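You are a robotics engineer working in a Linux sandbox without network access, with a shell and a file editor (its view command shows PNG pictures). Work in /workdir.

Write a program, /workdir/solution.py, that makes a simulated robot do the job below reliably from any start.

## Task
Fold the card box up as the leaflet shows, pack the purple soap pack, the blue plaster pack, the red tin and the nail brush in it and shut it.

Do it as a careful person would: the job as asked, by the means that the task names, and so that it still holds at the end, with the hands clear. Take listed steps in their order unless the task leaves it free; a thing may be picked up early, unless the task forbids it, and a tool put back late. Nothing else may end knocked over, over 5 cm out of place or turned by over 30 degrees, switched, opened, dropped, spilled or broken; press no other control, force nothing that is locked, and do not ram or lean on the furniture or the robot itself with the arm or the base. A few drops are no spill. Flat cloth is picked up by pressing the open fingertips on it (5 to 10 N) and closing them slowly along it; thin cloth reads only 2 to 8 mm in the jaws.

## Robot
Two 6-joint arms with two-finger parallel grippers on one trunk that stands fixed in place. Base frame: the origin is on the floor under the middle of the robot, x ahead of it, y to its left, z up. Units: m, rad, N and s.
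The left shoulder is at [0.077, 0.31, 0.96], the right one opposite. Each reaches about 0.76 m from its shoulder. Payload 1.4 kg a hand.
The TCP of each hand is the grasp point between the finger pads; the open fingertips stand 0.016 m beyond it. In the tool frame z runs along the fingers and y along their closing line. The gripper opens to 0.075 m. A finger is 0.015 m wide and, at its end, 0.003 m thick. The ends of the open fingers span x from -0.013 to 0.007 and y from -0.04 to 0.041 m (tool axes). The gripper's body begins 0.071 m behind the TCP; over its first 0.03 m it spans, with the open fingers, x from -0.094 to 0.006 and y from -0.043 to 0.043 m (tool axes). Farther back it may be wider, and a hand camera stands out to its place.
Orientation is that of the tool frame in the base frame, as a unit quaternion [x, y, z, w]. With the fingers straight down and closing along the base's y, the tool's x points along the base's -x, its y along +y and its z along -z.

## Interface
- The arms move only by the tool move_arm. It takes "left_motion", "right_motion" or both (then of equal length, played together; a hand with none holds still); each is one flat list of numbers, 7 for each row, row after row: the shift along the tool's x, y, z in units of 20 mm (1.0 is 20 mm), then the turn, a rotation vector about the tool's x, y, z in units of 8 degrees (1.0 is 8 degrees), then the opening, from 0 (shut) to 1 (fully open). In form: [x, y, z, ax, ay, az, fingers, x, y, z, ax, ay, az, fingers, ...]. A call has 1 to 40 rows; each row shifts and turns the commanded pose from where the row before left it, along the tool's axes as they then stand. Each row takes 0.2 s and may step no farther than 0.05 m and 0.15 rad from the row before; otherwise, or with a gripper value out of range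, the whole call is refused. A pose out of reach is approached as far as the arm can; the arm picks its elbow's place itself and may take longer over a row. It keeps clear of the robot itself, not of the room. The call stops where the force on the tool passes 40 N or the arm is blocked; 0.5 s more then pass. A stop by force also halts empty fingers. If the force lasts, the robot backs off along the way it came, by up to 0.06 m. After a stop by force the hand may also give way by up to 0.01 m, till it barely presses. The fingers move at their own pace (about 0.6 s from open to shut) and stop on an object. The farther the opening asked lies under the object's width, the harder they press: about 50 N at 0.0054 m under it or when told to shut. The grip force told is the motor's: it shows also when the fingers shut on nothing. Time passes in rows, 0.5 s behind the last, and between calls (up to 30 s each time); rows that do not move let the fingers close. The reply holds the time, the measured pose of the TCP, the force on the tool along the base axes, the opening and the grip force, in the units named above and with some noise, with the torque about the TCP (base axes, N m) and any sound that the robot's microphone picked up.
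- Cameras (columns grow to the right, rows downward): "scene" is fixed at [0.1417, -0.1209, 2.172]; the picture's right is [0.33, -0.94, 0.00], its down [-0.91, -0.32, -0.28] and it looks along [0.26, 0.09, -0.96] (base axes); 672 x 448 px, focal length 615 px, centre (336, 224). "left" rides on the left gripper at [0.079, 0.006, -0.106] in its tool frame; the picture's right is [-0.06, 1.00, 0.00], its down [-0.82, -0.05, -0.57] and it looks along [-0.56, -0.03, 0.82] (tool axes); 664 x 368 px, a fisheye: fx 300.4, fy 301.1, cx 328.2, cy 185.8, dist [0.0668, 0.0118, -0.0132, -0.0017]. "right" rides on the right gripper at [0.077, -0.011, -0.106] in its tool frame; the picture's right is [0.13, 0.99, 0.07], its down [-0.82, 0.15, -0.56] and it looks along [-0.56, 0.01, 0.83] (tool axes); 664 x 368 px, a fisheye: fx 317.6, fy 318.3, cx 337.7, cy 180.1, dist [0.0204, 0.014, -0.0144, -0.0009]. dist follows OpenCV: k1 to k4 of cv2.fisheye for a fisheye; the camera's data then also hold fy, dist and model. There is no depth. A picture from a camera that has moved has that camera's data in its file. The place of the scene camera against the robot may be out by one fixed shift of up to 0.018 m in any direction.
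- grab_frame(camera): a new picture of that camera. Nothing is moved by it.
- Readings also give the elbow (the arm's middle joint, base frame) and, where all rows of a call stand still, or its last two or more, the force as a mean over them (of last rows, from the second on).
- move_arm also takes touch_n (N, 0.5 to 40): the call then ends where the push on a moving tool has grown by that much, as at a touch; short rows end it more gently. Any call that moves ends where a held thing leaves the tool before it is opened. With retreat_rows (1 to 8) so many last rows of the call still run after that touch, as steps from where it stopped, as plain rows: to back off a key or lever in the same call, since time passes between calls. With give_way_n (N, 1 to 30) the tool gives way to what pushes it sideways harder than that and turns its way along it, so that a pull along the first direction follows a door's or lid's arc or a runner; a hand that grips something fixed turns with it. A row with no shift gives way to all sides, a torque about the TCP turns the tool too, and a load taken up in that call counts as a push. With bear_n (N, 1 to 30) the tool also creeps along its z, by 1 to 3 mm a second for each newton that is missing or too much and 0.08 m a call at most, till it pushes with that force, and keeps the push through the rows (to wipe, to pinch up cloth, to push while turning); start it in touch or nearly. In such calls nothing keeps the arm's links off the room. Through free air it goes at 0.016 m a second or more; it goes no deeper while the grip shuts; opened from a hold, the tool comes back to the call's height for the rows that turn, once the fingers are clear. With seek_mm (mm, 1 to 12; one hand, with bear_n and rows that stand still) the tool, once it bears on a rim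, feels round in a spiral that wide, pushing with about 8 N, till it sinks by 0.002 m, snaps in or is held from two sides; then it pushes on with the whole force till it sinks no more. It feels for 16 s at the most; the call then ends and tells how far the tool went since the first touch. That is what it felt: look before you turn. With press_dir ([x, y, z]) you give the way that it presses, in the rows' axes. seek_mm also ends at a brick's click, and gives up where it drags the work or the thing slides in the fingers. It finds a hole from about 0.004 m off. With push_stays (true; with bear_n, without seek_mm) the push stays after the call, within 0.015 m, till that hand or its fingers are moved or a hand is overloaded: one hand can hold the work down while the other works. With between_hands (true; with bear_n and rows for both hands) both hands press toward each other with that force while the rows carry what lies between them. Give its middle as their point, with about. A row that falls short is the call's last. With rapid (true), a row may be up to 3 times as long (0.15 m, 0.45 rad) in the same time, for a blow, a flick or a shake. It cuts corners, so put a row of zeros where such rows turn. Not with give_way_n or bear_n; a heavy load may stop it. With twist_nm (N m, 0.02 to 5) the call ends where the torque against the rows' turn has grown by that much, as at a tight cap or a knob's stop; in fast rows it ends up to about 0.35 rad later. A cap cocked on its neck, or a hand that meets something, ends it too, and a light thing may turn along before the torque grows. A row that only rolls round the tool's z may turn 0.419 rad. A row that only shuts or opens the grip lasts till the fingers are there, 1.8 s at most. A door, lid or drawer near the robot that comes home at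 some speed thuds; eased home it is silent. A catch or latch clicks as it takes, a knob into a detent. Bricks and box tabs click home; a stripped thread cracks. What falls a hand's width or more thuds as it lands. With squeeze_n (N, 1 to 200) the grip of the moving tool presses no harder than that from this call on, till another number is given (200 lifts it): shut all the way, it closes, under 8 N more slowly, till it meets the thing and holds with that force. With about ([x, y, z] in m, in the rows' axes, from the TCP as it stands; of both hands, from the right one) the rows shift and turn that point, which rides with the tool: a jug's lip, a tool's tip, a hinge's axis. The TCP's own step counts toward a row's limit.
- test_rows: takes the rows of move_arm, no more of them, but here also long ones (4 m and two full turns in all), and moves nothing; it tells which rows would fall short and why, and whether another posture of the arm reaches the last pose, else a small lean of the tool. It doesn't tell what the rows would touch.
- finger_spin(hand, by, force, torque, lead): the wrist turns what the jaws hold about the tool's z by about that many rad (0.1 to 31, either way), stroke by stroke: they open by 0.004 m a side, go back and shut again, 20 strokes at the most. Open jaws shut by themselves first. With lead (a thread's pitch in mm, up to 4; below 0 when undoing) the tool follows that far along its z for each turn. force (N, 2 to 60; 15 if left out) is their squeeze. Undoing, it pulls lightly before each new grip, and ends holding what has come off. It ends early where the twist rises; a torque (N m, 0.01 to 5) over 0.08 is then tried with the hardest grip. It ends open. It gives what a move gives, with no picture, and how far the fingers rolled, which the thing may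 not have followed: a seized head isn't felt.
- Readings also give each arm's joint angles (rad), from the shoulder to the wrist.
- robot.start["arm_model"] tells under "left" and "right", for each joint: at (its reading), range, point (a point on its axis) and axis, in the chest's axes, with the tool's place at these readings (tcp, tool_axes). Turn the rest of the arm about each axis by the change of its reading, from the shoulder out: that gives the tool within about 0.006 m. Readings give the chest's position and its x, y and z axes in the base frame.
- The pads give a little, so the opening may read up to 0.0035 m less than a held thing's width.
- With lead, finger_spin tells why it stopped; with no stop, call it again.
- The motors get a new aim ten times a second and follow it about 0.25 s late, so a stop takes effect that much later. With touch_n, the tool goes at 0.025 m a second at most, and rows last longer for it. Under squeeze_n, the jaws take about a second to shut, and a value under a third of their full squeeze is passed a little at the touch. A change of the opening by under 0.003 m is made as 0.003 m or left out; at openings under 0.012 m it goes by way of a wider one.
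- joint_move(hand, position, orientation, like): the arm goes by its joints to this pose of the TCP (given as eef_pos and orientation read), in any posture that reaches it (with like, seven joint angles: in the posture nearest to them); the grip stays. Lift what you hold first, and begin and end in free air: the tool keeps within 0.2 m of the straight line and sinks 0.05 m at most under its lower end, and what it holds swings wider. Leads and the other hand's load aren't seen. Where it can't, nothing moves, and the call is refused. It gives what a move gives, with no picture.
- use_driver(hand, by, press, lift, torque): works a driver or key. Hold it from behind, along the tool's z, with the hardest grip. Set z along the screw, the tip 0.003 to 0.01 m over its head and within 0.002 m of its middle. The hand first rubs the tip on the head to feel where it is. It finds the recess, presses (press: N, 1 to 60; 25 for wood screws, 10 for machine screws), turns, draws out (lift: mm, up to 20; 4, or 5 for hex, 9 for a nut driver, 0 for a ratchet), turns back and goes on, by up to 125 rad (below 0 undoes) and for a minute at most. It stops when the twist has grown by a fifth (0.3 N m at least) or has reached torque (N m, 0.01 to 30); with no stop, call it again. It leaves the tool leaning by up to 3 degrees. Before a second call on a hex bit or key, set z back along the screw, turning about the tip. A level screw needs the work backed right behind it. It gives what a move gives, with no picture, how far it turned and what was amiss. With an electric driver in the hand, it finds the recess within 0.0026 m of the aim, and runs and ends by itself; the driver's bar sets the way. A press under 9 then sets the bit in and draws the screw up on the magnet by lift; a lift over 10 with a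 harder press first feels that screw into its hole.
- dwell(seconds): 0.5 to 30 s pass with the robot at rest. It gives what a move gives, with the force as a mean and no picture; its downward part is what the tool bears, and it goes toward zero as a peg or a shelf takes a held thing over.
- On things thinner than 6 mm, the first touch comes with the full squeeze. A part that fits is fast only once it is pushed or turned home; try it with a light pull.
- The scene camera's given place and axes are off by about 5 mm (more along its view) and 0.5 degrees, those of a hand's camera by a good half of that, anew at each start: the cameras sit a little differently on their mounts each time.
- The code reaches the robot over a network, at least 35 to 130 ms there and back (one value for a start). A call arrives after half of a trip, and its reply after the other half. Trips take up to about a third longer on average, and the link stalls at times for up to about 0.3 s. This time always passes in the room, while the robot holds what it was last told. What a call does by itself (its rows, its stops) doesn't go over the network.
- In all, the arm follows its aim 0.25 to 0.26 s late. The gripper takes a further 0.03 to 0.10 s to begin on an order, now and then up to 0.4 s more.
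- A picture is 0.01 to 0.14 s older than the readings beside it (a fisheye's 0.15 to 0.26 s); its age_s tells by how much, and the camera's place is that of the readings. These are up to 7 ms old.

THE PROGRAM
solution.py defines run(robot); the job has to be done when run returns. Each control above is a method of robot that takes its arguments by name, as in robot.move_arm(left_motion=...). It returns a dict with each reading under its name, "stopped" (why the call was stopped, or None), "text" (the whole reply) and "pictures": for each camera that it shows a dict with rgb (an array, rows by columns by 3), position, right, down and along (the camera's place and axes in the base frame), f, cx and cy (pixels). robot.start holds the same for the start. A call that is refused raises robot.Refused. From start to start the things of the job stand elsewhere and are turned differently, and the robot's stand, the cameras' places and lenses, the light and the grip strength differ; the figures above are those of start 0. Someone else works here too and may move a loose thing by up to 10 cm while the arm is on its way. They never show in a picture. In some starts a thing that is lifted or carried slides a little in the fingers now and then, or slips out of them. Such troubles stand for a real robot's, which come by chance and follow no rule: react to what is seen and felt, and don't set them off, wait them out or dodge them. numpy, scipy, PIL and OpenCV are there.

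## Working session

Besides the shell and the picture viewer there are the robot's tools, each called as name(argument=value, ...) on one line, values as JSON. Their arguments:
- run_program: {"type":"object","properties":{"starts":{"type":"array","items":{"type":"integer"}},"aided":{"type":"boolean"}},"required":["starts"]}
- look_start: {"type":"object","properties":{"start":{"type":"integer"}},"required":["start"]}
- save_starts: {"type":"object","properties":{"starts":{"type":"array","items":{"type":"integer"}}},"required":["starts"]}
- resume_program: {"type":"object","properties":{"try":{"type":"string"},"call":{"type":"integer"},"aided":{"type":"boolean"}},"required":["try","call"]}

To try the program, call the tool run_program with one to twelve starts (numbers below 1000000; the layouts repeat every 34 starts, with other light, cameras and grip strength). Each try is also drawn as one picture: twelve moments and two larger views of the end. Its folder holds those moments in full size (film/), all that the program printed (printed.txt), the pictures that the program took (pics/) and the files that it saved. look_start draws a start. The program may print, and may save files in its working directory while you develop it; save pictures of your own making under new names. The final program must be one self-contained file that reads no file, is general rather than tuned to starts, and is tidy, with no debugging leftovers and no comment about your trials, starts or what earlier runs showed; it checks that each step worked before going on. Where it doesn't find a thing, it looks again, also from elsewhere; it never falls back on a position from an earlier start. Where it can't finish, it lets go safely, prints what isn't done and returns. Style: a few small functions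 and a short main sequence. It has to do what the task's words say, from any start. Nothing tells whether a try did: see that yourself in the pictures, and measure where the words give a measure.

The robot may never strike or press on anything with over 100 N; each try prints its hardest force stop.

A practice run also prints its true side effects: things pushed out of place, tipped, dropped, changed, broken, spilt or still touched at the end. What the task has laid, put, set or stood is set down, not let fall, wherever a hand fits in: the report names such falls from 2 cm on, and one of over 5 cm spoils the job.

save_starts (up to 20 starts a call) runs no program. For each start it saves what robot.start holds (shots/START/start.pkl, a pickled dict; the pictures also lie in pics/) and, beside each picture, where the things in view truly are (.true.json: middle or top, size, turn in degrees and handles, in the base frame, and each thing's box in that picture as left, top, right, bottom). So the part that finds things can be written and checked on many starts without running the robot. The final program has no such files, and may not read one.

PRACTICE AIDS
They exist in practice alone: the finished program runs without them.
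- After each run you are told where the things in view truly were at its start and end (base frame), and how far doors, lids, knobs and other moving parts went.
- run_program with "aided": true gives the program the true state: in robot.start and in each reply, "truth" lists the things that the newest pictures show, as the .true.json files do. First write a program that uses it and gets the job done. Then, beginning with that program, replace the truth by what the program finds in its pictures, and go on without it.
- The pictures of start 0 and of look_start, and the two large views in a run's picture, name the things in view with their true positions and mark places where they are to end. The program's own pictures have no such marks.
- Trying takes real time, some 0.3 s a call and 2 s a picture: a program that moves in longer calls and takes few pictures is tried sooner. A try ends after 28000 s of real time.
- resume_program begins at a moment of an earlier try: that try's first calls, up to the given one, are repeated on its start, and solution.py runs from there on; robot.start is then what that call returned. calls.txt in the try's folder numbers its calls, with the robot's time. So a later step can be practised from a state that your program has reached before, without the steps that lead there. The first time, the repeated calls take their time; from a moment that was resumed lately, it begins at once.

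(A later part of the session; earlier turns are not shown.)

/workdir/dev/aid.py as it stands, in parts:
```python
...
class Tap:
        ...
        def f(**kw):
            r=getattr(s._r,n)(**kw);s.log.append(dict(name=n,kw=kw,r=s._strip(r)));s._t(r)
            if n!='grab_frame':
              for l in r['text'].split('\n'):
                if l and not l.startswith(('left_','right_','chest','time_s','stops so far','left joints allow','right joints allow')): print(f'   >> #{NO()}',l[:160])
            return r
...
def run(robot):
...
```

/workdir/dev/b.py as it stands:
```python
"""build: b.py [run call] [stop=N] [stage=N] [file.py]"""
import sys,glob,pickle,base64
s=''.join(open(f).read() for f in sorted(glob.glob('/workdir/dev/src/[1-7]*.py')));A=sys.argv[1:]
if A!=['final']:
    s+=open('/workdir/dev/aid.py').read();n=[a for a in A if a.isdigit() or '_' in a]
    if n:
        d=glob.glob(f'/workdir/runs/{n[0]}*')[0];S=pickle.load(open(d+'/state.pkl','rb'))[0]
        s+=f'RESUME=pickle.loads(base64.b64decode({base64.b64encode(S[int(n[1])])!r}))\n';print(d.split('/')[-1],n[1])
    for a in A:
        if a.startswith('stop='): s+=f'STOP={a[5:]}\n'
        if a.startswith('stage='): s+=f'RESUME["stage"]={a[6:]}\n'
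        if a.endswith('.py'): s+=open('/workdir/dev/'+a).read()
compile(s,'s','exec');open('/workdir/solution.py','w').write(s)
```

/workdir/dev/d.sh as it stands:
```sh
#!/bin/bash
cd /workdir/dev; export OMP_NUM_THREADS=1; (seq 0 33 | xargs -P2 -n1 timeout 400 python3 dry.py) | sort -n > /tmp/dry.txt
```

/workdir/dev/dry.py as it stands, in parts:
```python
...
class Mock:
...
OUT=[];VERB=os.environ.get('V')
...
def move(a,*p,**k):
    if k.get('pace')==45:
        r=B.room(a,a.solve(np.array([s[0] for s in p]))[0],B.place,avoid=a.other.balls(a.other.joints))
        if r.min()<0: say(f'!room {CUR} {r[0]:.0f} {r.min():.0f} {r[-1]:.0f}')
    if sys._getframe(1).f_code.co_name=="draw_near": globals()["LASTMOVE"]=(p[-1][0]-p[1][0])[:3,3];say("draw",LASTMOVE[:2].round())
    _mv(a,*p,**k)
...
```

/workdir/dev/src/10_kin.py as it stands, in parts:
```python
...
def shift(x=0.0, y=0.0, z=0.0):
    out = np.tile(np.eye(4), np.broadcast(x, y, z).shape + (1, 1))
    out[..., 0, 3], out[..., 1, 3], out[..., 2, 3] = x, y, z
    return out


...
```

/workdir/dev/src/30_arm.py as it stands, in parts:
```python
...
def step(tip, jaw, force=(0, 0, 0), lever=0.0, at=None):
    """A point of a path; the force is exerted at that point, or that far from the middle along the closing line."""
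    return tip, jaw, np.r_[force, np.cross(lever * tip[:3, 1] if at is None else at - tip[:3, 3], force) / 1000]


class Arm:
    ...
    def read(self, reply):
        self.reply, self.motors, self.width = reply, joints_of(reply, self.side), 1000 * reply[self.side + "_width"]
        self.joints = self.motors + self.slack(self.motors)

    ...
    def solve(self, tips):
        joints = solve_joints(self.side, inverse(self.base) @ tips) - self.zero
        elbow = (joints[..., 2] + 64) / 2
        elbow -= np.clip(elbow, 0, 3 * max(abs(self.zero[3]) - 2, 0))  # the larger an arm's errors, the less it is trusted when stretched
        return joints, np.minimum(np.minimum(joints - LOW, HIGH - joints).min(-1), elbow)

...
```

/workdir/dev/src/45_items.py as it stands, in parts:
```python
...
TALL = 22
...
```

```bash
cd /workdir/dev; cat src/72_fold.py src/78_shut.py
```

```text
# ---------------------------------------------------------------- folding

PIN = 3  # how far from the crease the inner finger pins a panel


def on_face(radius, angle):
    return radius * cos(angle) - HALF * sin(angle), radius * sin(angle) + HALF * cos(angle)


def crack(bench, name):
    """Pin a panel by its crease with one finger, clamp its edge with the other and rock it, so that it stays up a little more."""

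    def way(along, flip, tilt):
        pose = astride(name, along, 0, flip)
        return [pose(DEPTH[name] + 14, -HALF, -48, -8), pose(3, 6, 42, tilt), pose(0, 70, 50, 0)]

    plan = bench.choose(product((-40, 0, 40), (1, -1), (46, 55)), way, [{name: 0}] * 2, lambda along, flip, tilt: abs(along) / 80 - tilt / 2,
                        on=carry(CREASE[name], 70 * X))
    arm, (along, flip, most), rest = plan.arm, plan.option, bench.angles[name]
    pose, span = astride(name, along, 0, flip), (DEPTH[name] - PIN) * cos(rest)

    def at(tilt, jaw, force):
        lever = -flip * span * (0.5 if tilt > -1 else 0.25)
        return step(bench.place @ pose(*on_face(PIN, rest + tilt + 3), span, tilt), jaw, -force * Z, lever)

    bench.begin(plan, 50)
    meet_edge(bench, arm, name, pose, flip, DEPTH[name] * cos(rest + 8) / cos(8), span + 2 + rest / 2, -8)
    arm.move(at(-3, span + 2, 24 - rest / 3), pace=2)
    arm.grip(0, 13)
    for tilt in np.linspace(2, most, 7):
        arm.move(at(tilt, 0, 24 - tilt / 7), pace=2)
        if arm.width < span - 14:
            raise Trouble("the fingers lost the card's edge")
    bench.robot.dwell(seconds=15)
    bench.angles[name] = springs_to(rest + most + 3) + 5
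    arm.move(at(bench.angles[name] - rest, 0, 21), pace=4)
    arm.release(50, span + 12)
    bench.end(plan, name)


def bend(bench, name):
    """Take a wall by its faces and bend it over in the jaws."""
    foot = CREASE[name][:3, 3]
    grasp = Grasp(bench, [name], 20, (-40, 0, 40), lambda most: [{name: angle} for angle in np.linspace(86, most, 4)], (140, 128, 116), on=foot)
    grasp.lead(grasp.states, 3, foot)
    bench.robot.dwell(seconds=10)
    grasp.lead(grasp.states[::-1], 1, foot)
    bench.angles[name] = springs_to(grasp.most)
    grasp.drop(name)


def raise_side(bench, name):
    if bench.angles[name] < 40:
        crack(bench, name)
    if bench.angles[name] > 26:
        bend(bench, name)


def tipped(name, angle):
    """The blank rolled up about this crease, with the crease's panel flat on the table."""
    return {name: angle, "tipped": rolled(name, angle)}


def tip_over(bench, name):
    """Take the blank by a side and roll it up over a panel that stays flat on the table. The other side has to be pinned for that."""
    walls, at, spots = [side for side in SIDES if side != name], carry(CREASE[name], 45 * X if name in SIDES else 58 * X), ()
    if name in SIDES:
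        bench.angles[name], spots = 0, carry(CREASE[name], [(18, along, HALF) for along in (0, 30, -30, 55, -55)]).tolist()

    def course(most):
        return [tipped(name, angle) | {side: wall for side in walls if spots} for angle, wall in np.linspace((0, 112), (most, 55), 6)]

    grasp = Grasp(bench, walls, 34, (-45, -20, 0, 20, 45), course, (105, 95, 85) if spots else (90, 80), on=at, spots=spots)
    if spots:
        bench.press(grasp.arm.other, grasp.plan.pin)
    grasp.lead(grasp.states[1:], (1, 3, 4, 4, 4) if spots else 3, CREASE[name][:3, 3] if spots else at)
    bench.robot.dwell(seconds=20)
    bent = [name, ("wing", name[1])] if spots else [name]
    bench.angles |= dict.fromkeys(bent, springs_to(grasp.most) + 4)
    grasp.lead(grasp.states[:2:-1], 1)
    if spots:
        grasp.unpin(grasp.states[3])
    grasp.lead(grasp.states[2::-1], 1)
    grasp.drop(*bent, *walls)


def ray(angle):
    return np.array([cos(angle), 0, sin(angle)])


def spots_near(point, ys=(-160, -110, -40, 0, 40, 110, 170, 210, 250)):
    return sorted(product((-50, 0, 50), ys), key=lambda spot: length(spot - point[:2]))


def flatten(bench, name, most):
    """Plough a standing wall over and press it down, so that it springs back to upright."""
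    depth, rest, crease = DEPTH[name], bench.angles[name], CREASE[name]
    course = np.linspace(rest, most, 9)

    def stroke(along, heading, steepest, slant):
        """Poses and forces in the crease's frame; the side of the fingers that meets the wall overhangs by slope."""
        flank = atan(max(0.95 * cos(heading), 0) + 0.2 * abs(sin(heading)), 1)
        for angle in course:
            slope = min(steepest, angle - 25)
            tip = depth * ray(angle) - 17 * ray(max(angle, 90 + slope)) + 5 * ray(angle - 90) + along * Y
            aslant = max(0, 105 + slope - angle)
            force = ray(angle + 90 + aslant) * strain(name, angle, rest) / ((depth - 17 * (aslant < 10)) * cos(min(aslant, 70)))
            yield shift(*tip) @ turn(Y, flank - slope) @ turn(X, slant) @ turn(Z, 180 + heading) @ DOWN, force

    def way(*option):
        tips = [crease @ tip for tip, _ in stroke(*option)][::2]
        return tips + [shift(*(12 + 0.3 * max(75 - rest, 0)) * crease[:3, 0] + up * Z) @ tips[0] for up in (0, 45)]

    states = [{"tilt": name in WINGS, name: angle} for angle in course[::2]]
    options = product((0, 15 * name[1]) if name in WINGS else (-25, 25), range(-120, 121, 20), (25, 40), (-25, 0, 25))
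    spots = spots_near(carry(crease, -110 * X), (170, 210, 240) if name in WINGS else (-40, 0, 40, 110, -110))
    plan = bench.choose(options, way, states, lambda _, heading, slope, slant: abs(heading) / 30 - slope / 15 + abs(slant) / 12,
                        on=carry(crease, -5 * X), spots=spots)
    bench.begin(plan, 0, partial(bench.press, force=1.5 * crease[:3, 0] - FIRM * Z))
    arm, at = plan.arm, bench.place @ crease
    path = [step(at @ tip, 0, at[:3, :3] @ force) for tip, force in stroke(*plan.option)]
    arm.move(step(bench.place @ plan.way[-2], 0))
    arm.move(*path, pace=7)
    if most > 120:
        arm.insist(at[:3, :3] @ ray(most + 76))
    bench.robot.dwell(seconds=25)
    back = [tip for (tip, _, _), angle in zip(path, course) if angle > 65][::-1]
    arm.move(*(step(tip, 0) for tip in back), step(shift(*10 * at[:3, 0] + 50 * Z) @ back[-1], 0), pace=12)
    bench.angles[name] = max(82, springs_to(most) + 5)
    bench.angles |= {ear: -12 for ear in EARS if PARENT[ear] == name and most > 140}
    bench.end(plan, name)


BLADE = np.array([(x, y * t, -h) for h, t, xs in ((0, 2, (6, -5)), (20, 5.5, (6, -24))) for x in xs for y in (1, -1)])


def fold_ear(bench, name, most):
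    """Sweep an ear round with the shut fingers, while the other hand holds its wall."""
    _, s, end = name
    rest, wall = bench.angles[name], PARENT[name]
    course = np.linspace(rest, most, 9)
    ears = [bench.frames({name: angle, wall: 86})[name] for angle in course]

    def stroke(heading, follow, toward, lean):
        for angle, ear in zip(course, ears):
            normal = ear[:3, 2]
            style = turn((-sin(toward), cos(toward), 0), lean) @ turn(Z, 90 * end + heading + follow * s * end * (angle - 90)) @ DOWN
            blade = carry(style, BLADE)
            tip = carry(ear, (40, -s * end * 38, -HALF)) - blade.mean(0) - normal * ((blade - blade.mean(0)) @ normal).max()
            yield shift(*tip) @ style, normal * (angle - max(rest, springs_to(angle))) / 45

    def way(*option):
        tips = [tip for tip, _ in stroke(*option)][::2]
        return tips + [shift(*-14 * ears[0][:3, 2] * (1, 1, 0) + up * Z) @ tips[0] for up in (0, 45)]

    leans = [(0, 0), *product(range(0, 360, 45), (15, 30))]
    options = [(heading, follow, *lean) for heading, follow, lean in product(range(-90, 91, 30), (0, 0.6), leans)]
    grips = [[clasp(30, -s * end * along, slant, flip) for slant in sorted(range(-60, 61, 10), key=abs) for flip in (1, -1) if slant * flip < 50]
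             for along in (25, 40, 55)]
    holds = [[bench.frames({wall: 86})[wall] @ grip for grip in row if clears_ears(grip)] for row in grips]
    plan = bench.choose(options, way, [{name: angle} for angle in course[::2]],
                        lambda heading, follow, _, lean: abs(heading) / 15 - 3 * follow + lean / 8,
                        [bench.lid_arm() if end > 0 else bench.lid_arm().other], spots=holds)
    bench.begin(plan, 0, bench.clamp)
    path = [step(bench.place @ tip, 0, bench.place[:3, :3] @ force) for tip, force in stroke(*plan.option)]
    plan.arm.move(step(bench.place @ plan.way[-2], 0))
    plan.arm.move(*path, pace=7)
    bench.robot.dwell(seconds=20)
    plan.arm.move(*(step(tip, 0) for tip, _, _ in path[:4:-1]), step(shift(z=50) @ path[4][0], 0), pace=12)
    bench.angles[name] = springs_to(most) + 5
    bench.end(plan, name, wall)


ROLL = ("front", "rim", "inner")


def curl(bench, name):
    """Twist the inner wall, which stands out into the air, with the front wall nearly on the table."""
    rest, foot = bench.angles["front"], CREASE["front"][:3, 3]

    def course(most):
        stages = (rest, 0), (25, 45), (15, 85), (15, most), (20, springs_to(most)), (rest - 10, springs_to(most) + 5)
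        return [{"front": low, name: angle} for low, angle in stages]

    grasp = Grasp(bench, ["inner"], 52, (-25, 0, 25), course, (108, 100), on=foot)
    grasp.lead(grasp.states[1:4], 1, foot)
    bench.robot.dwell(seconds=10)
    grasp.lead(grasp.states[4:])
    bench.angles |= grasp.states[-1]
    grasp.drop("front", name)


def roll_front(bench, name):
    """One finger raises the front wall and rolls it over the ears, then the jaws pinch the two layers together."""
    crease, (front, rim, inner) = CREASE["front"], (bench.angles[part] for part in ROLL)
    stages = [(front, rim, inner, -55, 0, 0), (70, rim, inner, -55, 0.7, 0.5), (86, rim, inner, -45, 0.8, 1.5), (82, 62, 45, -35, -0.5, 2.5),
              (80, 68, 57, None, -1, 4), (81, 72, 70, None, -1, 3), (84, 72, 83, None, 0, 0)]

    def stroke(slant, flip):
        pose = astride("front", 0, slant, flip)
        for *angles, tilt, inward, down in stages:
            face = inverse(crease) @ bench.frames(dict(zip(ROLL, angles)))["inner"]
            tip, width = carry(face, (33, 0, -HALF)), 55
            if tilt is None:
                span = 22 * ray(angles[0]) + HALF * X - tip
                width, tilt = length(span), min(atan(span[2], span[0]), angles[0] - 90)
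            yield pose(tip[0], tip[2], width, tilt), width, crease[:3, :3] @ (-inward, 0, -down)

    def way(*option):
        tips = [point[0] for point in stroke(*option)]
        foot = astride("front", 0, *option)(-21, 7, 24, 0)
        return tips + [foot] + [shift(*crease[:3, :3] @ (out, 0, up)) @ tips[0] for out, up in ((35, 0), (55, 50))]

    states = [dict(zip(ROLL, stage)) for stage in stages] + [LOCKED]
    plan = bench.choose(product((-20, 0, 20), (1, -1)), way, states, lambda slant, flip: abs(slant) / 5,
                        on=[(x, -82, 0) for x in (-60, 60)], spots=[(0, y) for y in (30, 45, 60)])
    bench.begin(plan, 50, partial(bench.press, force=-2 * Y - FIRM * Z))
    arm, inward = plan.arm, bench.place[:3, 1]
    arm.move(step(bench.place @ plan.way[-2], 50))
    for k, (tip, width, force) in enumerate(stroke(*plan.option)):
        arm.move(step(bench.place @ tip, width * (width > 12), bench.place[:3, :3] @ force, -plan.option[1] * width / 2), pace=5, squeeze_n=30)
        if arm.width < 1:
            raise Trouble("the fingers slid off the wall")
        if k > 2:
            arm.insist(inward, 3, 2)
            arm.insist(-inward, 3, 2)
    bench.angles |= LOCKED
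    arm.move(step(arm.pose, 24, 2 * inward))
    arm.move(step(bench.place @ plan.way[-3], 24, 2 * inward - 4 * Z), pace=5)
    arm.insist(-Z)
    arm.move(step(arm.pose, 24))
    clicks = bench.clicks()
    arm.move(step(bench.place @ astride("front", 0, *plan.option)(-8, 4, 10, 0), 0, -3 * Z), pace=3, squeeze_n=30)
    seat_tabs(bench, arm, clicks)
    arm.release(75, JAW)
    bench.end(plan._replace(pin=None), name, *SIDES, *EARS[2:])


def seat_tabs(bench, holder, clicks):
    """The other hand lays the flat of a finger on the rolled wall and presses, while this one holds its foot, till the tabs click into the bottom."""
    arm = holder.other
    styles = sorted(product((-40, -20, 0, 20, 40), (45, 55, 65), (-30, 0, 30), (1, -1)), key=lambda s: abs(s[0]) / 2 + abs(s[1] - 57) + abs(s[2]) / 3)
    hands = np.array([turn(Z, 90 + toward) @ turn(Y, lean) @ turn(X, slant) @ shift(-4, 0, -12) @ turn(Z, 90 * flip) @ DOWN
                      for toward, lean, slant, flip in styles])
    arm.lift()
    pin = bench.find_pin(arm, [shift(x, -76, 55) @ hands for x in (-50, 50, -62, 62, -74, 74)], [{}], bench.place, holder.balls(holder.joints))[1]
    bench.press(arm, pin, -4 * Z, 50)
    for force, jaw in ((9, 13), (13, 13), (13, 0), (17, 13), (17, 0), (21, 13), (21, 16)):
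        if bench.clicks() == clicks and (arm.pose - arm.target)[2, 3] > -15:
            arm.move(step(arm.target, 2, -force * Z, at=carry(arm.target, -12 * Z)))
            holder.grip(jaw, 30)
    bench.latched = bench.clicks() > clicks
    arm.move(step(arm.pose, 2), step(shift(z=10) @ arm.pose, 2), step(shift(z=35) @ arm.pose @ shift(z=-50), 2), pace=10)
    bench.park(arm)


def twist(bench, name, most):
    """Crease a panel of the raised lid by turning it in the jaws, while the other hand pins the bottom."""
    states = [{name: angle} for angle in (*np.linspace(50, most, 4), springs_to(most) + 5)]
    stand_level(bench)
    grasp = Grasp(bench, [name], 22, (0, 25 * name[1]) if name in WINGS else (-30, 0, 30), lambda _: states, pinned=True,
                  arms=[bench.lid_arm()], spots=[(0, 0), (0, -20), (0, -40)])
    grasp.lead(states)
    bench.angles |= states[-1]
    grasp.drop(name)


# ---------------------------------------------------------------- shutting

SWING = [{"back": 90, "lid": angle} for angle in (30, 45, 58)]


def swing_lid(bench):
    """One hand braces the front wall. The other, wide open, pushes the back wall up with one finger and tips the lid over with the other."""
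    arm, frames = bench.lid_arm(), bench.frames()
    lid = np.linspace(frames["lid"][:3, 3], frames["flap"][:3, 3])
    low = lid[-1, 2] < 125
    start = lid[-1, 1] - 30 if low else lid[lid[:, 2] < 125, 1].max() + 30
    jaws = [73] * 4 + [73 * (not low)] * 3

    def plough(lean, slant, flip):
        course = [(84, 35, lean), (84, 35, 54), (84, 35, 42), (start + 25 - 100 * low, 35, lean)]
        course += [(start + back, z, lean) for back, z in ((25 * (not low), 35), (55, 35), (70, 70))]
        return [shift(0, y, z) @ turn(Z, 90) @ turn(Y, tilt) @ turn(X, slant) @ shift(-jaw / 2) @ turn(Z, -90 * flip) @ DOWN
                for (y, z, tilt), jaw in zip(course, jaws)]

    def brace(lean, slant, heading):
        tip = shift(0, -86, 25) @ turn(Z, -90) @ turn(Y, lean) @ turn(X, slant) @ turn(Z, heading) @ DOWN
        return [tip] * len(SWING) + [shift(0, -out, up) @ tip for out, up in ((20, 0), (40, 125))]

    plan = bench.choose(product((62, 70), range(-40, 41, 20), (1, -1)), plough, SWING, lambda lean, slant, flip: abs(slant) / 10 - lean / 3, [arm])
    prop = bench.choose(product((35, 50), (-20, 0, 20), range(-180, 180, 30)), brace, SWING, lambda lean, slant, heading: abs(slant) / 10,
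                        [arm.other], False)
    bench.begin(prop, 0)
    bench.approach(arm, plan.way[-1], jaws[-1])
    (*_, stop, before, over), tips, back = bench.place @ prop.way, bench.place @ plan.way, bench.place[:3, 1]
    arm.other.move(step(before, 0), step(stop, 0), pace=10)
    arm.move(*(step(tip, jaw) for tip, jaw in zip(tips[:2:-1], jaws[:2:-1])), pace=12)
    bench.angles |= SWING[-1]
    for tip in tips[:3]:
        together({arm: [step(tip, 73, -3.5 * back)], arm.other: [step(stop, 0, 3 * back)]}, pace=6)
    together({arm: [step(arm.target, 73, -2 * Z)], arm.other: [step(stop, 0)]}, pace=6)
    arm.other.move(step(before, 0), step(over, 0), pace=10)


def tuck_flap(bench):
    """The free hand rests one fingertip on the lid and leads the flap in behind the front wall with the other.
    Then it turns that finger away and presses the lid down flush."""
    backstop = bench.lid_arm()
    points = [(62, 35, 0, 28, 60), (66, 6, 0, 28, 60), (72, 6, 0, 28, 60), (78, 6, 0, 28, 60), (80, 6, 0, 22, 66), (80, 6, 0, 10, 74),
              (82, 6, 0, -8, 74), (90, 6, 0, -12, 74), (90, 6, 50, -12, 74), (56, 45, 30, 28, 60)]

    def way(pitch, flip):
        return [bench.frames({"back": 90, "lid": lid, "flap": 0})["flap"] @ shift(out - 65.5, 0, -HALF - up) @ turn(-Y, 90 + lean)
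                @ shift(z=-jaw / 2) @ clasp(0, 0, 180 + pitch, flip) for lid, out, up, lean, jaw in points]

    plan = bench.choose(product(range(-30, 31, 15), (1, -1)), way, [{"lid": point[0]} for point in points], lambda pitch, flip: abs(pitch) / 10,
                        [backstop.other], False)
    arm = plan.arm
    bench.approach(arm, plan.way[-1], 60)
    back = bench.place[:3, 1]
    for tip, (lid, out, _, lean, jaw) in zip(bench.place @ plan.way, points[:-2]):
        squeeze = (out < 10) * (4 if lean > 25 else 2) * back
        together({arm: [step(tip, jaw, squeeze - (lid - 58) / 8 * Z)], backstop: [step(backstop.target, 73, -squeeze)]}, pace=6)
        if lid == 66:
            arm.insist(back, 3, 3)
    arm.insist(-Z, 1)
    bench.robot.dwell(seconds=30)
    bench.angles |= {"back": 88, "lid": 92, "flap": 88}
    together({arm: [step(bench.place @ plan.way[-2], 74)], backstop: [step(backstop.target, 73)]}, pace=8)
    backstop.release(60, 73)
    bench.end(plan, "lid")


def press_lid(bench):
    """Press the lid down flush with the walls."""
    idle = bench.lid_arm()
    pin = bench.find_pin(idle.other, [(0, -45, 52)], [FLAT], bench.place)[1]
    bench.press(idle.other, pin, 0 * Z)
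    idle.other.insist(-Z, 1)
    bench.robot.dwell(seconds=30)
    bench.angles |= {"lid": 92, "flap": 88}
    bench.end(Plan(0, idle, None, None, pin), "lid")
```

```bash
cd /workdir/dev; cat > /tmp/dbg26.py <<'E'
exec(open("/workdir/dev/dry.py").read().split("if __name__")[0])
_tg=together
def together(paths,**k):
    try: _tg(paths,**k)
    except Trouble as t:
        for a,p in paths.items():
            print('FAILPATH',a.side,[(f.name,f.lineno) for f in traceback.extract_stack()][-4:],file=sys.stderr)
            tips=np.array([a.target]+[s[0] for s in p]);j,m=a.solve(tips)
            for t_,jj,mm in zip(tips,j,m): print(t_[:3,3].round(),jj.round(),round(float(mm),1),file=sys.stderr)
        raise
for N in map(int,sys.argv[1:]):
    OUT.clear();CUR='';m=Mock(N)
    with contextlib.redirect_stdout(io.StringIO()): run(m)
    print(N,*OUT)
E
export OMP_NUM_THREADS=1; (./py /tmp/dbg26.py 26 > /tmp/o26 2>&1 &  ./py /tmp/dbg26.py 29 > /tmp/o29 2>&1; wait); cat /tmp/o26 /tmp/o29
```

```text
FAILPATH left [('set_down', 70), ('move', 56), ('move', 114), ('together', 7)]
[532. 414. 747.] [ 12.  77. -59. -18.   0. -12.] 2.4
[532. 414. 812.] [ 12.  78. -76.  -2.  -0. -12.] -6.1
26 (nail) [tip_o s->460,-90/10] FAIL tip_o s- ['move', 'move', 'together', 'together'] out of the left hand's reach
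FAILPATH left [('set_down', 70), ('move', 56), ('move', 114), ('together', 7)]
[542. 325. 749.] [  3.  75. -56. -19.   0.  -3.] 4.1
[542. 325. 814.] [  3.  78. -76.  -1.  -0.  -3.] -6.1
29 (nail) [raise s+>400,-90/-6] FAIL raise s+ ['move', 'move', 'together', 'together'] out of the left hand's reach
```

```bash
cd /workdir/dev; cat > /tmp/ed.py <<'E'
import sys
sys.path.insert(0,'/workdir/dev'); from rep import rep
rep('75', '''            way = np.array([picks[k], *shift(z=(tops[:, 2:] * near).max(0) + 18) @ line, drop, picks[k] @ shift(z=-95)])
''', '''            flight = shift(z=(tops[:, 2:] * near).max(0) + 18) @ line
            way = np.array([shift(z=TALL + 5) @ picks[k], picks[k], *flight, drop, shift(z=65) @ drop, picks[k] @ shift(z=-95)])
''',
'''    pick, *flight, drop, _ = bench.place @ plan.way
    arm.move(step(shift(z=TALL + 5) @ pick, item.wide), pace=15)
''','''    hover, pick, *flight, drop, away, _ = bench.place @ plan.way
    arm.move(step(hover, item.wide), pace=15)
''',
'''step(shift(z=65) @ drop, arm.jaw), pace=14)''','''step(away, arm.jaw), pace=14)''')
E
./py /tmp/ed.py; ./py b.py; (nohup ./d.sh > /dev/null 2>&1 &); cat src/45_items.py | head -60; cat sum.py | head -50
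```

```text
# ---------------------------------------------------------------- the things to pack

TALL = 22
KINDS = {  # usual length and width, and a test of how much greener, warmer and brighter than the table a spot is
    "soap pack": ((73, 47), lambda green, warm, bright: (green < -0.72) & (warm > -0.55) & (warm < 0.1 - 0.35 * green) & (bright < 0)),
    "plaster pack": ((74, 47), lambda green, warm, bright: (warm < -0.6) & (green > 0.8 * warm)),
    "tin": ((51, 51), lambda green, warm, bright: (green < -0.75) & (warm > 0.1 - 0.45 * green)),
    "nail brush": ((82, 32), lambda green, warm, bright: (warm - green > 0.3) & (warm > 0.02) & (green > -0.7) & (bright + warm > -0.1)),
}
COMPASS = np.array([cos(np.arange(360)), sin(np.arange(360))])


def ground(middle, across, pitch):
    """A level mesh of points."""
    x, y = np.meshgrid(*(np.arange(-half, half + 1, pitch) for half in across), indexing="ij")
    return np.dstack([x, y, 0 * x]) + middle


def table_colour(view, height):
    spots = view.at(view.pixels(ground((500, 0, height), (250, 450), 10))).reshape(-1, 4)
    spots = spots[spots[:, BRIGHT] > 4]
    return np.median(spots[spots[:, RED] <= 0.6 * np.percentile(spots[:, RED], 3)], axis=0) if len(spots) else np.nan


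def tints(view, points):
    """How much greener, warmer and brighter than the table these points look."""
    return np.moveaxis(view.at(view.pixels(points)) - table_colour(view, points[0, 0, 2]), -1, 0)[:3]


class Item:
    """A thing to pack: its place (the middle of its foot, x along it) and its size."""

    def __init__(self, name):
        self.name, self.place, self.packed = name, None, False
        self.size, self.test = np.array(KINDS[name][0]), KINDS[name][1]

    def seek(self, views, points, free):
        """Find it among the free ones of these points, which are at half its height: as a spot of its colour amid the table's."""
        own, table = np.zeros((2, *free.shape))
        for view in views:
            green, warm, bright = tints(view, points)
            own += cv2.morphologyEx(np.uint8(self.test(green, warm, bright)), cv2.MORPH_CLOSE, np.ones((5, 5)))
            table += np.hypot(green, warm) < 0.16
        share = (own - table) * free / (own + table + 1)
        score = gaussian_filter(share, 3.5) - 0.5 * gaussian_filter(share, 10)
        score *= gaussian_filter(1.0 * (table > own), 12) > 0.3
        self.place = shift(*points.reshape(-1, 3)[np.argmax(score)] - TALL / 2 * Z)
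        return score.max() > 0.15

    def measure(self, views, frames):
        """Take its outline from the nearest view that shows it whole. The card's frames tell what isn't the brush."""
        points = ground(self.place[:3, 3], (120, 120), 1)
        for view in sorted(views, key=lambda view: length(view.pose[:3, 3] - self.place[:3, 3]) / view.lens["f"]):
            eye, mask = view.pose[:3, 3], self.test(*tints(view, points))
            mask[mask] = np.isinf(first_hit(eye, points[mask], frames, 2)).all(0)
            mask = cv2.morphologyEx(cv2.morphologyEx(np.uint8(mask), cv2.MORPH_CLOSE, np.ones((5, 5))), cv2.MORPH_OPEN, np.ones((4, 4)))
            labels = cv2.connectedComponents(mask)[1]
            counts = np.bincount(labels[95:145, 95:145].ravel())[1:]
"""short summary of the runs with this prefix"""
import sys,glob,re,os
R=sorted(glob.glob('/workdir/runs/*'));P=sys.argv[1] if len(sys.argv)>1 else os.path.basename(R[-1])[:3]
for d in glob.glob(f'/workdir/runs/{P}*'):
    print('==',os.path.basename(d));o='';seen=set();last=None;bad=None;prev=None
    for l in open(d+'/printed.txt'):
        l=' '.join(l.split()) if l[:1]!=' ' else ' '+' '.join(l.split());w=l.split()
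        if l.startswith('STAGE'):
            no=next(x for x in w if x[0]=='#');v=next((x for x in w[4:] if x.startswith(w[3]+'=')),'')
            o+=f' {w[1]}{no}' if w[1]!=last else f' AGAIN({w[2]} {v}){no}';last=w[1]
        elif 'SLIDE' in l: o+='s'
        elif 'ASIDE' in l: o+='a'
        elif 'TRIM' in l: o+='T('+w[1]+')'
        elif 'BAD' in l:
            k=tuple(re.findall(r'(\S+)=\S+\(',l[l.index('BAD'):]))
            if k!=bad: o+=f' [{w[1]} {l[l.index("BAD")+8:][:60]}]'
            bad=k
        elif '>>' in l:
            if 'left the tool' not in l and 'click' not in l: o+=' <'+re.sub(r'out of reach, approached as far as the arm can|the arm |; the commanded.*| and [\d.]+ rad','',l[4:])[:90]+'>'
        elif re.match('END|CRASH',l): o+='\n'+l[:330]
        elif re.match('[a-zT]',l):
            if l!=prev: o+=' !'+l.split(': ',1)[-1][:60]+'!'
            prev=l
    print(o)
```

```bash
cd /workdir/dev; ./py sum.py 091; grep -h "^STAGE" ../runs/091_start102/printed.txt | cut -c1-220 | head -30
```

```text
== 091_start109
 2#184asa <#276 stopped in row 6 (right hand): the force on the tool passed its limit at 40 N (the re> !stopped in row 6 (right hand): the force on the tool passed ! AGAIN(raise_side s+=2)#286 3#333s [#359 1,2/-0.0 s+=82(111) 1s] 4#375 6#406sa 7#457 8#480 9#503s 12#540 13#558 14#574 15#625s 16#657 18#680sT(0,1,2) 19#717 20#743s 21#796 22#823 23#837 24#851 25#865
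END t2168 #904 box=410,-100/-5 fr=90 ri=81 in=98 ba=88 li=95 fl=85 s+=89 w+=103 e++=91 e+-=90 s-=91 w-=103 e-+=91 e--=90
== 091_start126
 2#93a !the plaster pack isn't where it was! AGAIN(raise_side )#120asa AGAIN(raise_side )#161s !the fingers lost the card's edge! AGAIN(raise_side s+=11)#230 3#279s [#305 0,-2/-0.1 s+=83(112) 1s] 4#321 6#352s 7#389 8#412s 9#449s 12#486 13#504 14#520 15#574s 16#606 18#629sT(1,0,2) 19#666 20#693 21#717a !the plaster pack isn't where it was! AGAIN(pack )#729a AGAIN(pack )#756a AGAIN(pack )#783a AGAIN(pack )#810a AGAIN(pack )#837a 22#879 23#893 24#907 25#920
END t2279 #959 box=444,-60/10 fr=90 ri=80 in=99 ba=88 li=95 fl=85 s+=89 w+=103 e++=91 e+-=90 s-=91 w-=92 e-+=91 e--=90
== 091_start117
 2#93sa !the tin is not in the hand! AGAIN(raise_side )#124s 3#217s [#243 1,-1/0.2 s-=84(112) 1s] 4#259 6#290s 7#327 8#350s 9#388s 12#425s 13#459 14#475 15#524s 16#556 17#579T(-1,-1,-1) 18#602s 19#639 20#666 21#693a 22#720 23#733 24#747 25#760
END t1893 #800 box=427,43/171 fr=90 ri=81 in=98 ba=88 li=95 fl=85 s+=91 w+=103 e++=90 e+-=90 s-=89 w-=98 e-+=90 e--=90
== 091_start102
 2#93s 3#184s <#206 right hand : row 20 (row 20: would meet the other arm; short by 0.038 m)> [#211 -2,0/-0.4 s-=83(112) 1s] 4#227 6#258 7#281s [#300 -8,0/-0.2 1s] 8#318s 9#356T(-7,-11,2) 12#379 13#399 14#415s <#462 left hand : row 3 (row 3: would meet the other arm; short by 0.033 m)> [#497 -1,3/0.1 ri=51(56) in=64(58) e+-=82(88) e--=76(90) 5s] AGAIN(roll_front in=58)#497 <#525 left hand : row 4 (row 4: would meet the other arm; short by 0.009 m)> <#539 left hand : row 1 (row 1: can't take that pose from this posture; short by 0.0 m)> <#554 left hand : row 1 (row 1: would meet the other arm; short by 0.007 m)> <#555 heard: thud> [#563 31,259/-67.0 fr=87(53) s+=8(86) e+-=76(88) s-=82(87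) 5s] AGAIN(roll_front in=62)#563s [#568 -21,194/-67.2 fr=85(53) s+=8(86) e+-=76(88) 1s] !the box has moved! [#575 -12,53/-91.5 fr=86(53) ri=44(53) s+=7(86) e++=0(89) s-=72(87] AGAIN(roll_front in=62)#575a !the soap pack isn't where it was! [#587 -21,-21/-90.1 fr=94(53) ri=33(53) s+=98(86) w+=107(1) e++=0(] AGAIN(roll_front in=62)#587as [#620 -24,-25/-89.8 fr=97(37) ri=39(53) s+=98(86) w+=107(1) e++=0(] !the jaws missed the card! [#629 -24,-11/-90.1 fr=95(29) ri=35(55) w+=107(1) e++=0(88) e+-=10] AGAIN(roll_front in=63)#629s [#643 -26,-12/-90.1 fr=96(27) ri=35(56) w+=107(1) e++=0(88) e+-=10] AGAIN(roll_front in=64)#643s [#657 -26,-10/-90.2 fr=97(26) ri=37(56) s+=80(86) w+=107(1) e++=0(] AGAIN(roll_front in=63)#657 !could not lock the front wall!
END t1418 #657 box=412,163/-179 fr=26 ri=56 in=63 s+=86 w+=1 e++=88 e+-=88 s-=83 e-+=91 e--=73
== 091_start114
 2#93sa 3#201sa [#241 0,0/0.2 s+=82(111) 1s] 4#257 6#289s 7#326s 8#364 9#387s 12#424 13#442 14#458 15#515s 16#547 18#570sT(0,2,2) 19#607 20#634s 21#685 22#711 23#726 24#741 !the nail brush is not in the hand! AGAIN(pack )#757 25#785
END t1988 #824 box=447,-46/-8 fr=90 ri=81 in=98 ba=88 li=95 fl=85 s+=89 w+=103 e++=90 e+-=90 s-=91 w-=96 e-+=90 e--=90
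== 091_start112
 2#93a 3#170s [#196 -2,-2/-0.0 s+=84(112) 1s] 4#212 6#244s 7#281 8#304 9#327 12#351 13#369 14#385 15#437s 16#469s 17#506s 18#543T(1,0,2) 19#566 20#592 21#617T(-1,1,0)a !no hand gets there! AGAIN(pack )#634a AGAIN(pack )#638a AGAIN(pack )#642a AGAIN(pack )#646a AGAIN(pack )#650a AGAIN(pack )#654a AGAIN(pack )#658 !could not pack the soap pack!
END t1567 #658 box=429,-58/1 fr=90 ri=81 in=98 ba=32 fl=59 s+=89 w+=104 e++=90 e+-=90 s-=91 w-=104 e-+=91 e--=90
STAGE 2 raise_side s- t180 #93 box=513,-48/149
STAGE 3 tip_over s+ t369 #184 box=409,-52/168 s-=82 e-+=-1 e--=-1
STAGE 4 flatten s+ 148 t490 #227 box=492,37/153 s+=49 w+=1 s-=82 e-+=-1 e--=-1
STAGE 6 fold_ear e++ 145 t568 #258 box=500,30/150 s+=85 w+=1 s-=82 e-+=-1 e--=-1
STAGE 7 fold_ear e-+ 145 t639 #281 box=500,30/151 s+=86 w+=1 e++=89 s-=82 e-+=-1 e--=-1
STAGE 8 fold_ear e+- 135 t733 #318 box=421,64/169 s+=85 w+=1 e++=89 s-=83 e-+=92 e--=-1
STAGE 9 fold_ear e-- 135 t828 #356 box=483,58/145 s+=86 w+=1 e++=89 e+-=91 s-=82 e-+=92 e--=-1
STAGE 12 tip_over fr t895 #379 box=478,61/145 s+=86 w+=1 e++=89 e+-=91 s-=83 e-+=92 e--=73
STAGE 13 curl ri t958 #399 box=469,66/145 fr=50 ri=1 in=1 s+=86 w+=1 e++=89 e+-=90 s-=75 e-+=92 e--=75
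STAGE 14 roll_front in t995 #415 box=473,65/144 fr=40 ri=50 in=1 s+=86 w+=1 e++=89 e+-=89 s-=74 e-+=92 e--=72
STAGE 14 roll_front in t1131 #497 box=439,68/162 fr=52 ri=56 in=58 s+=86 w+=1 e++=89 e+-=88 s-=85 e-+=91 e--=90
STAGE 14 roll_front in t1239 #563 box=409,279/-172 fr=53 ri=53 in=62 s+=86 w+=1 e++=89 e+-=88 s-=87 e-+=91 e--=85
STAGE 14 roll_front in t1261 #575 box=409,279/-172 fr=53 ri=53 in=62 s+=86 w+=1 e++=89 e+-=88 s-=87 e-+=91 e--=85
STAGE 14 roll_front in t1284 #587 box=409,279/-172 fr=53 ri=53 in=62 s+=86 w+=1 e++=89 e+-=88 s-=87 e-+=91 e--=85
STAGE 14 roll_front in t1363 #629 box=414,221/-178 fr=29 ri=55 in=63 s+=86 w+=1 e++=88 e+-=88 s-=83 e-+=91 e--=74
STAGE 14 roll_front in t1391 #643 box=414,191/-178 fr=27 ri=56 in=64 s+=86 w+=1 e++=88 e+-=88 s-=82 e-+=91 e--=76
STAGE 14 roll_front in t1418 #657 box=412,163/-179 fr=26 ri=56 in=63 s+=86 w+=1 e++=88 e+-=88 s-=83 e-+=91 e--=73
```

```bash
cd /workdir/dev; cat src/20_card.py; grep -l "STAGE 1[01] " ../runs/*/printed.txt | tail -5
```

```text
# ---------------------------------------------------------------- the blank
# Its frame: origin in the middle of the bottom, in the card's mid-plane, y toward the lid.

HALF = 1.5  # half the card's thickness
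SIDES, WINGS = [("side", 1), ("side", -1)], [("wing", 1), ("wing", -1)]
EARS = [("ear", s, end) for end in (1, -1) for s in (1, -1)]


def mirrored(half):
    return half + [(-x, y) for x, y in half[::-1]]


def cut_pattern():
    """Each panel's parent, a point on its crease, its direction from there and its outline."""
    tabbed = [(37, -187.5), (38, -190.3), (69, -190.3), (70, -187.5), (91, -187.5), (93.5, -139.4)]
    cut = {
        "bottom": (None, (0, 0), X, mirrored([(96.6, -81.6), (96.6, 81.6)])),
        "front": ("bottom", (0, -81.6), -Y, mirrored([(97.8, -132.7), (97.8, -81.6)])),
        "rim": ("front", (0, -132.7), -Y, mirrored([(93.5, -139.4), (93.5, -132.7)])),
        "inner": ("rim", (0, -139.4), -Y, mirrored(tabbed)),
        "back": ("bottom", (0, 81.6), Y, mirrored([(97.8, 81.6), (97.8, 132.5)])),
        "lid": ("back", (0, 132.5), Y, mirrored([(93, 132.5), (93, 285.6)])),
        "flap": ("lid", (0, 285.6), Y, mirrored([(87.3, 285.6), (75.7, 328.4)])),
    }
    side = np.array([(96.6, -78.3), (147.2, -78.3), (147.2, 78.3), (96.6, 78.3)])
    ear = np.array([(99.5, 78.3), (145.3, 78.3), (145.3, 118.3), (134.8, 137.3), (99.5, 137.3)])
    wing = np.array([(92, 140), (103, 143), (113, 151), (125, 167), (134.9, 186.5), (134.9, 262.8), (92, 279)])
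    for s in (1, -1):
        cut["side", s] = ("bottom", (96.6 * s, 0), s * X, side * (s, 1))
        cut["wing", s] = ("lid", (92 * s, 225), s * X, wing * (s, 1))
        for end in (1, -1):
            cut["ear", s, end] = (("side", s), (96.6 * s, 78.3 * end), end * Y, ear * (s, end))
    return cut


CUT = cut_pattern()
PARENT = {name: part[0] for name, part in CUT.items()}
FLAT = dict.fromkeys([*PARENT, "tilt"], 0.0)
LOCKED = dict.fromkeys(["front", *SIDES, *EARS[2:]], 90) | {"rim": 82, "inner": 97}  # with the tabs in their slots
# A crease's frame has x into its panel and z off the card's inner face.
CREASE = {name: shift(*at) @ turn(Z, atan(out[1], out[0])) for name, (_, at, out, _) in CUT.items()}
HINGE = {name: inverse(CREASE[parent]) @ CREASE[name] for name, parent in PARENT.items() if parent}
OUTLINE = {name: carry(inverse(CREASE[name]), np.pad(part[3], ((0, 0), (0, 1)))) for name, part in CUT.items()}
DEPTH = {name: outline[:, 0].max() for name, outline in OUTLINE.items()} | {"inner": 48.1}
GRID = {name: np.array([(x, y, 0) for x, y in product(*(np.linspace(a, b, int(b - a) // 20 + 2) for a, b in zip(o.min(0), o.max(0)[:2])))])
        for name, o in OUTLINE.items()}


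def rolled(name, angle):
    """The pose of the bottom when it is rolled up about this crease."""
    return CREASE[name] @ turn(Y, angle) @ inverse(CREASE[name])


def panel_frames(place, angles):
    """Each panel's frame, for a blank at this place folded by these angles. With a "tilt" of 1 it lies on its lid; it may be held "tipped"."""
    frames = {"bottom": place @ angles.get("tipped", rolled("back", angles.get("tilt", 0) * angles.get("back", 0)))}
    for name, bend in zip(HINGE, turn(-Y, [angles.get(name, 0) for name in HINGE])):
        frames[name] = frames[PARENT[name]] @ HINGE[name] @ bend
    return frames


def card_points(frames):
    """Points all over these panels."""
    return np.concatenate([carry(frame, GRID[name]) for name, frame in frames.items()])


def card_distance(points, frames):
    """How far each point is from the nearest of these panels."""
    gap = np.full(points.shape[:-1], np.inf)
    for name, frame in frames.items():
        local = carry(inverse(frame), points)
        gap = np.minimum(gap, length(local - np.clip(local, OUTLINE[name].min(0), OUTLINE[name].max(0))))
    return gap - HALF


def springs_to(angle):
    """Where a crease comes to rest after it was bent this far."""
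    return 0.635 * angle - 14


def strain(name, angle, rest):
    """The moment (N mm) that holds a crease at this angle."""
    return 0.72 * np.ptp(OUTLINE[name][:, 1]) * np.clip((angle - rest) / (0.5 * rest + 18), -1, 1)
```

```bash
cd /workdir/dev; cat > /tmp/ed.py <<'E'
import sys
sys.path.insert(0,'/workdir/dev'); from rep import rep
rep('79', '76 + 6 * ear[2]', '79 + 3 * ear[2]')
E
./py /tmp/ed.py; ./py b.py
```

```text
(no output)
```

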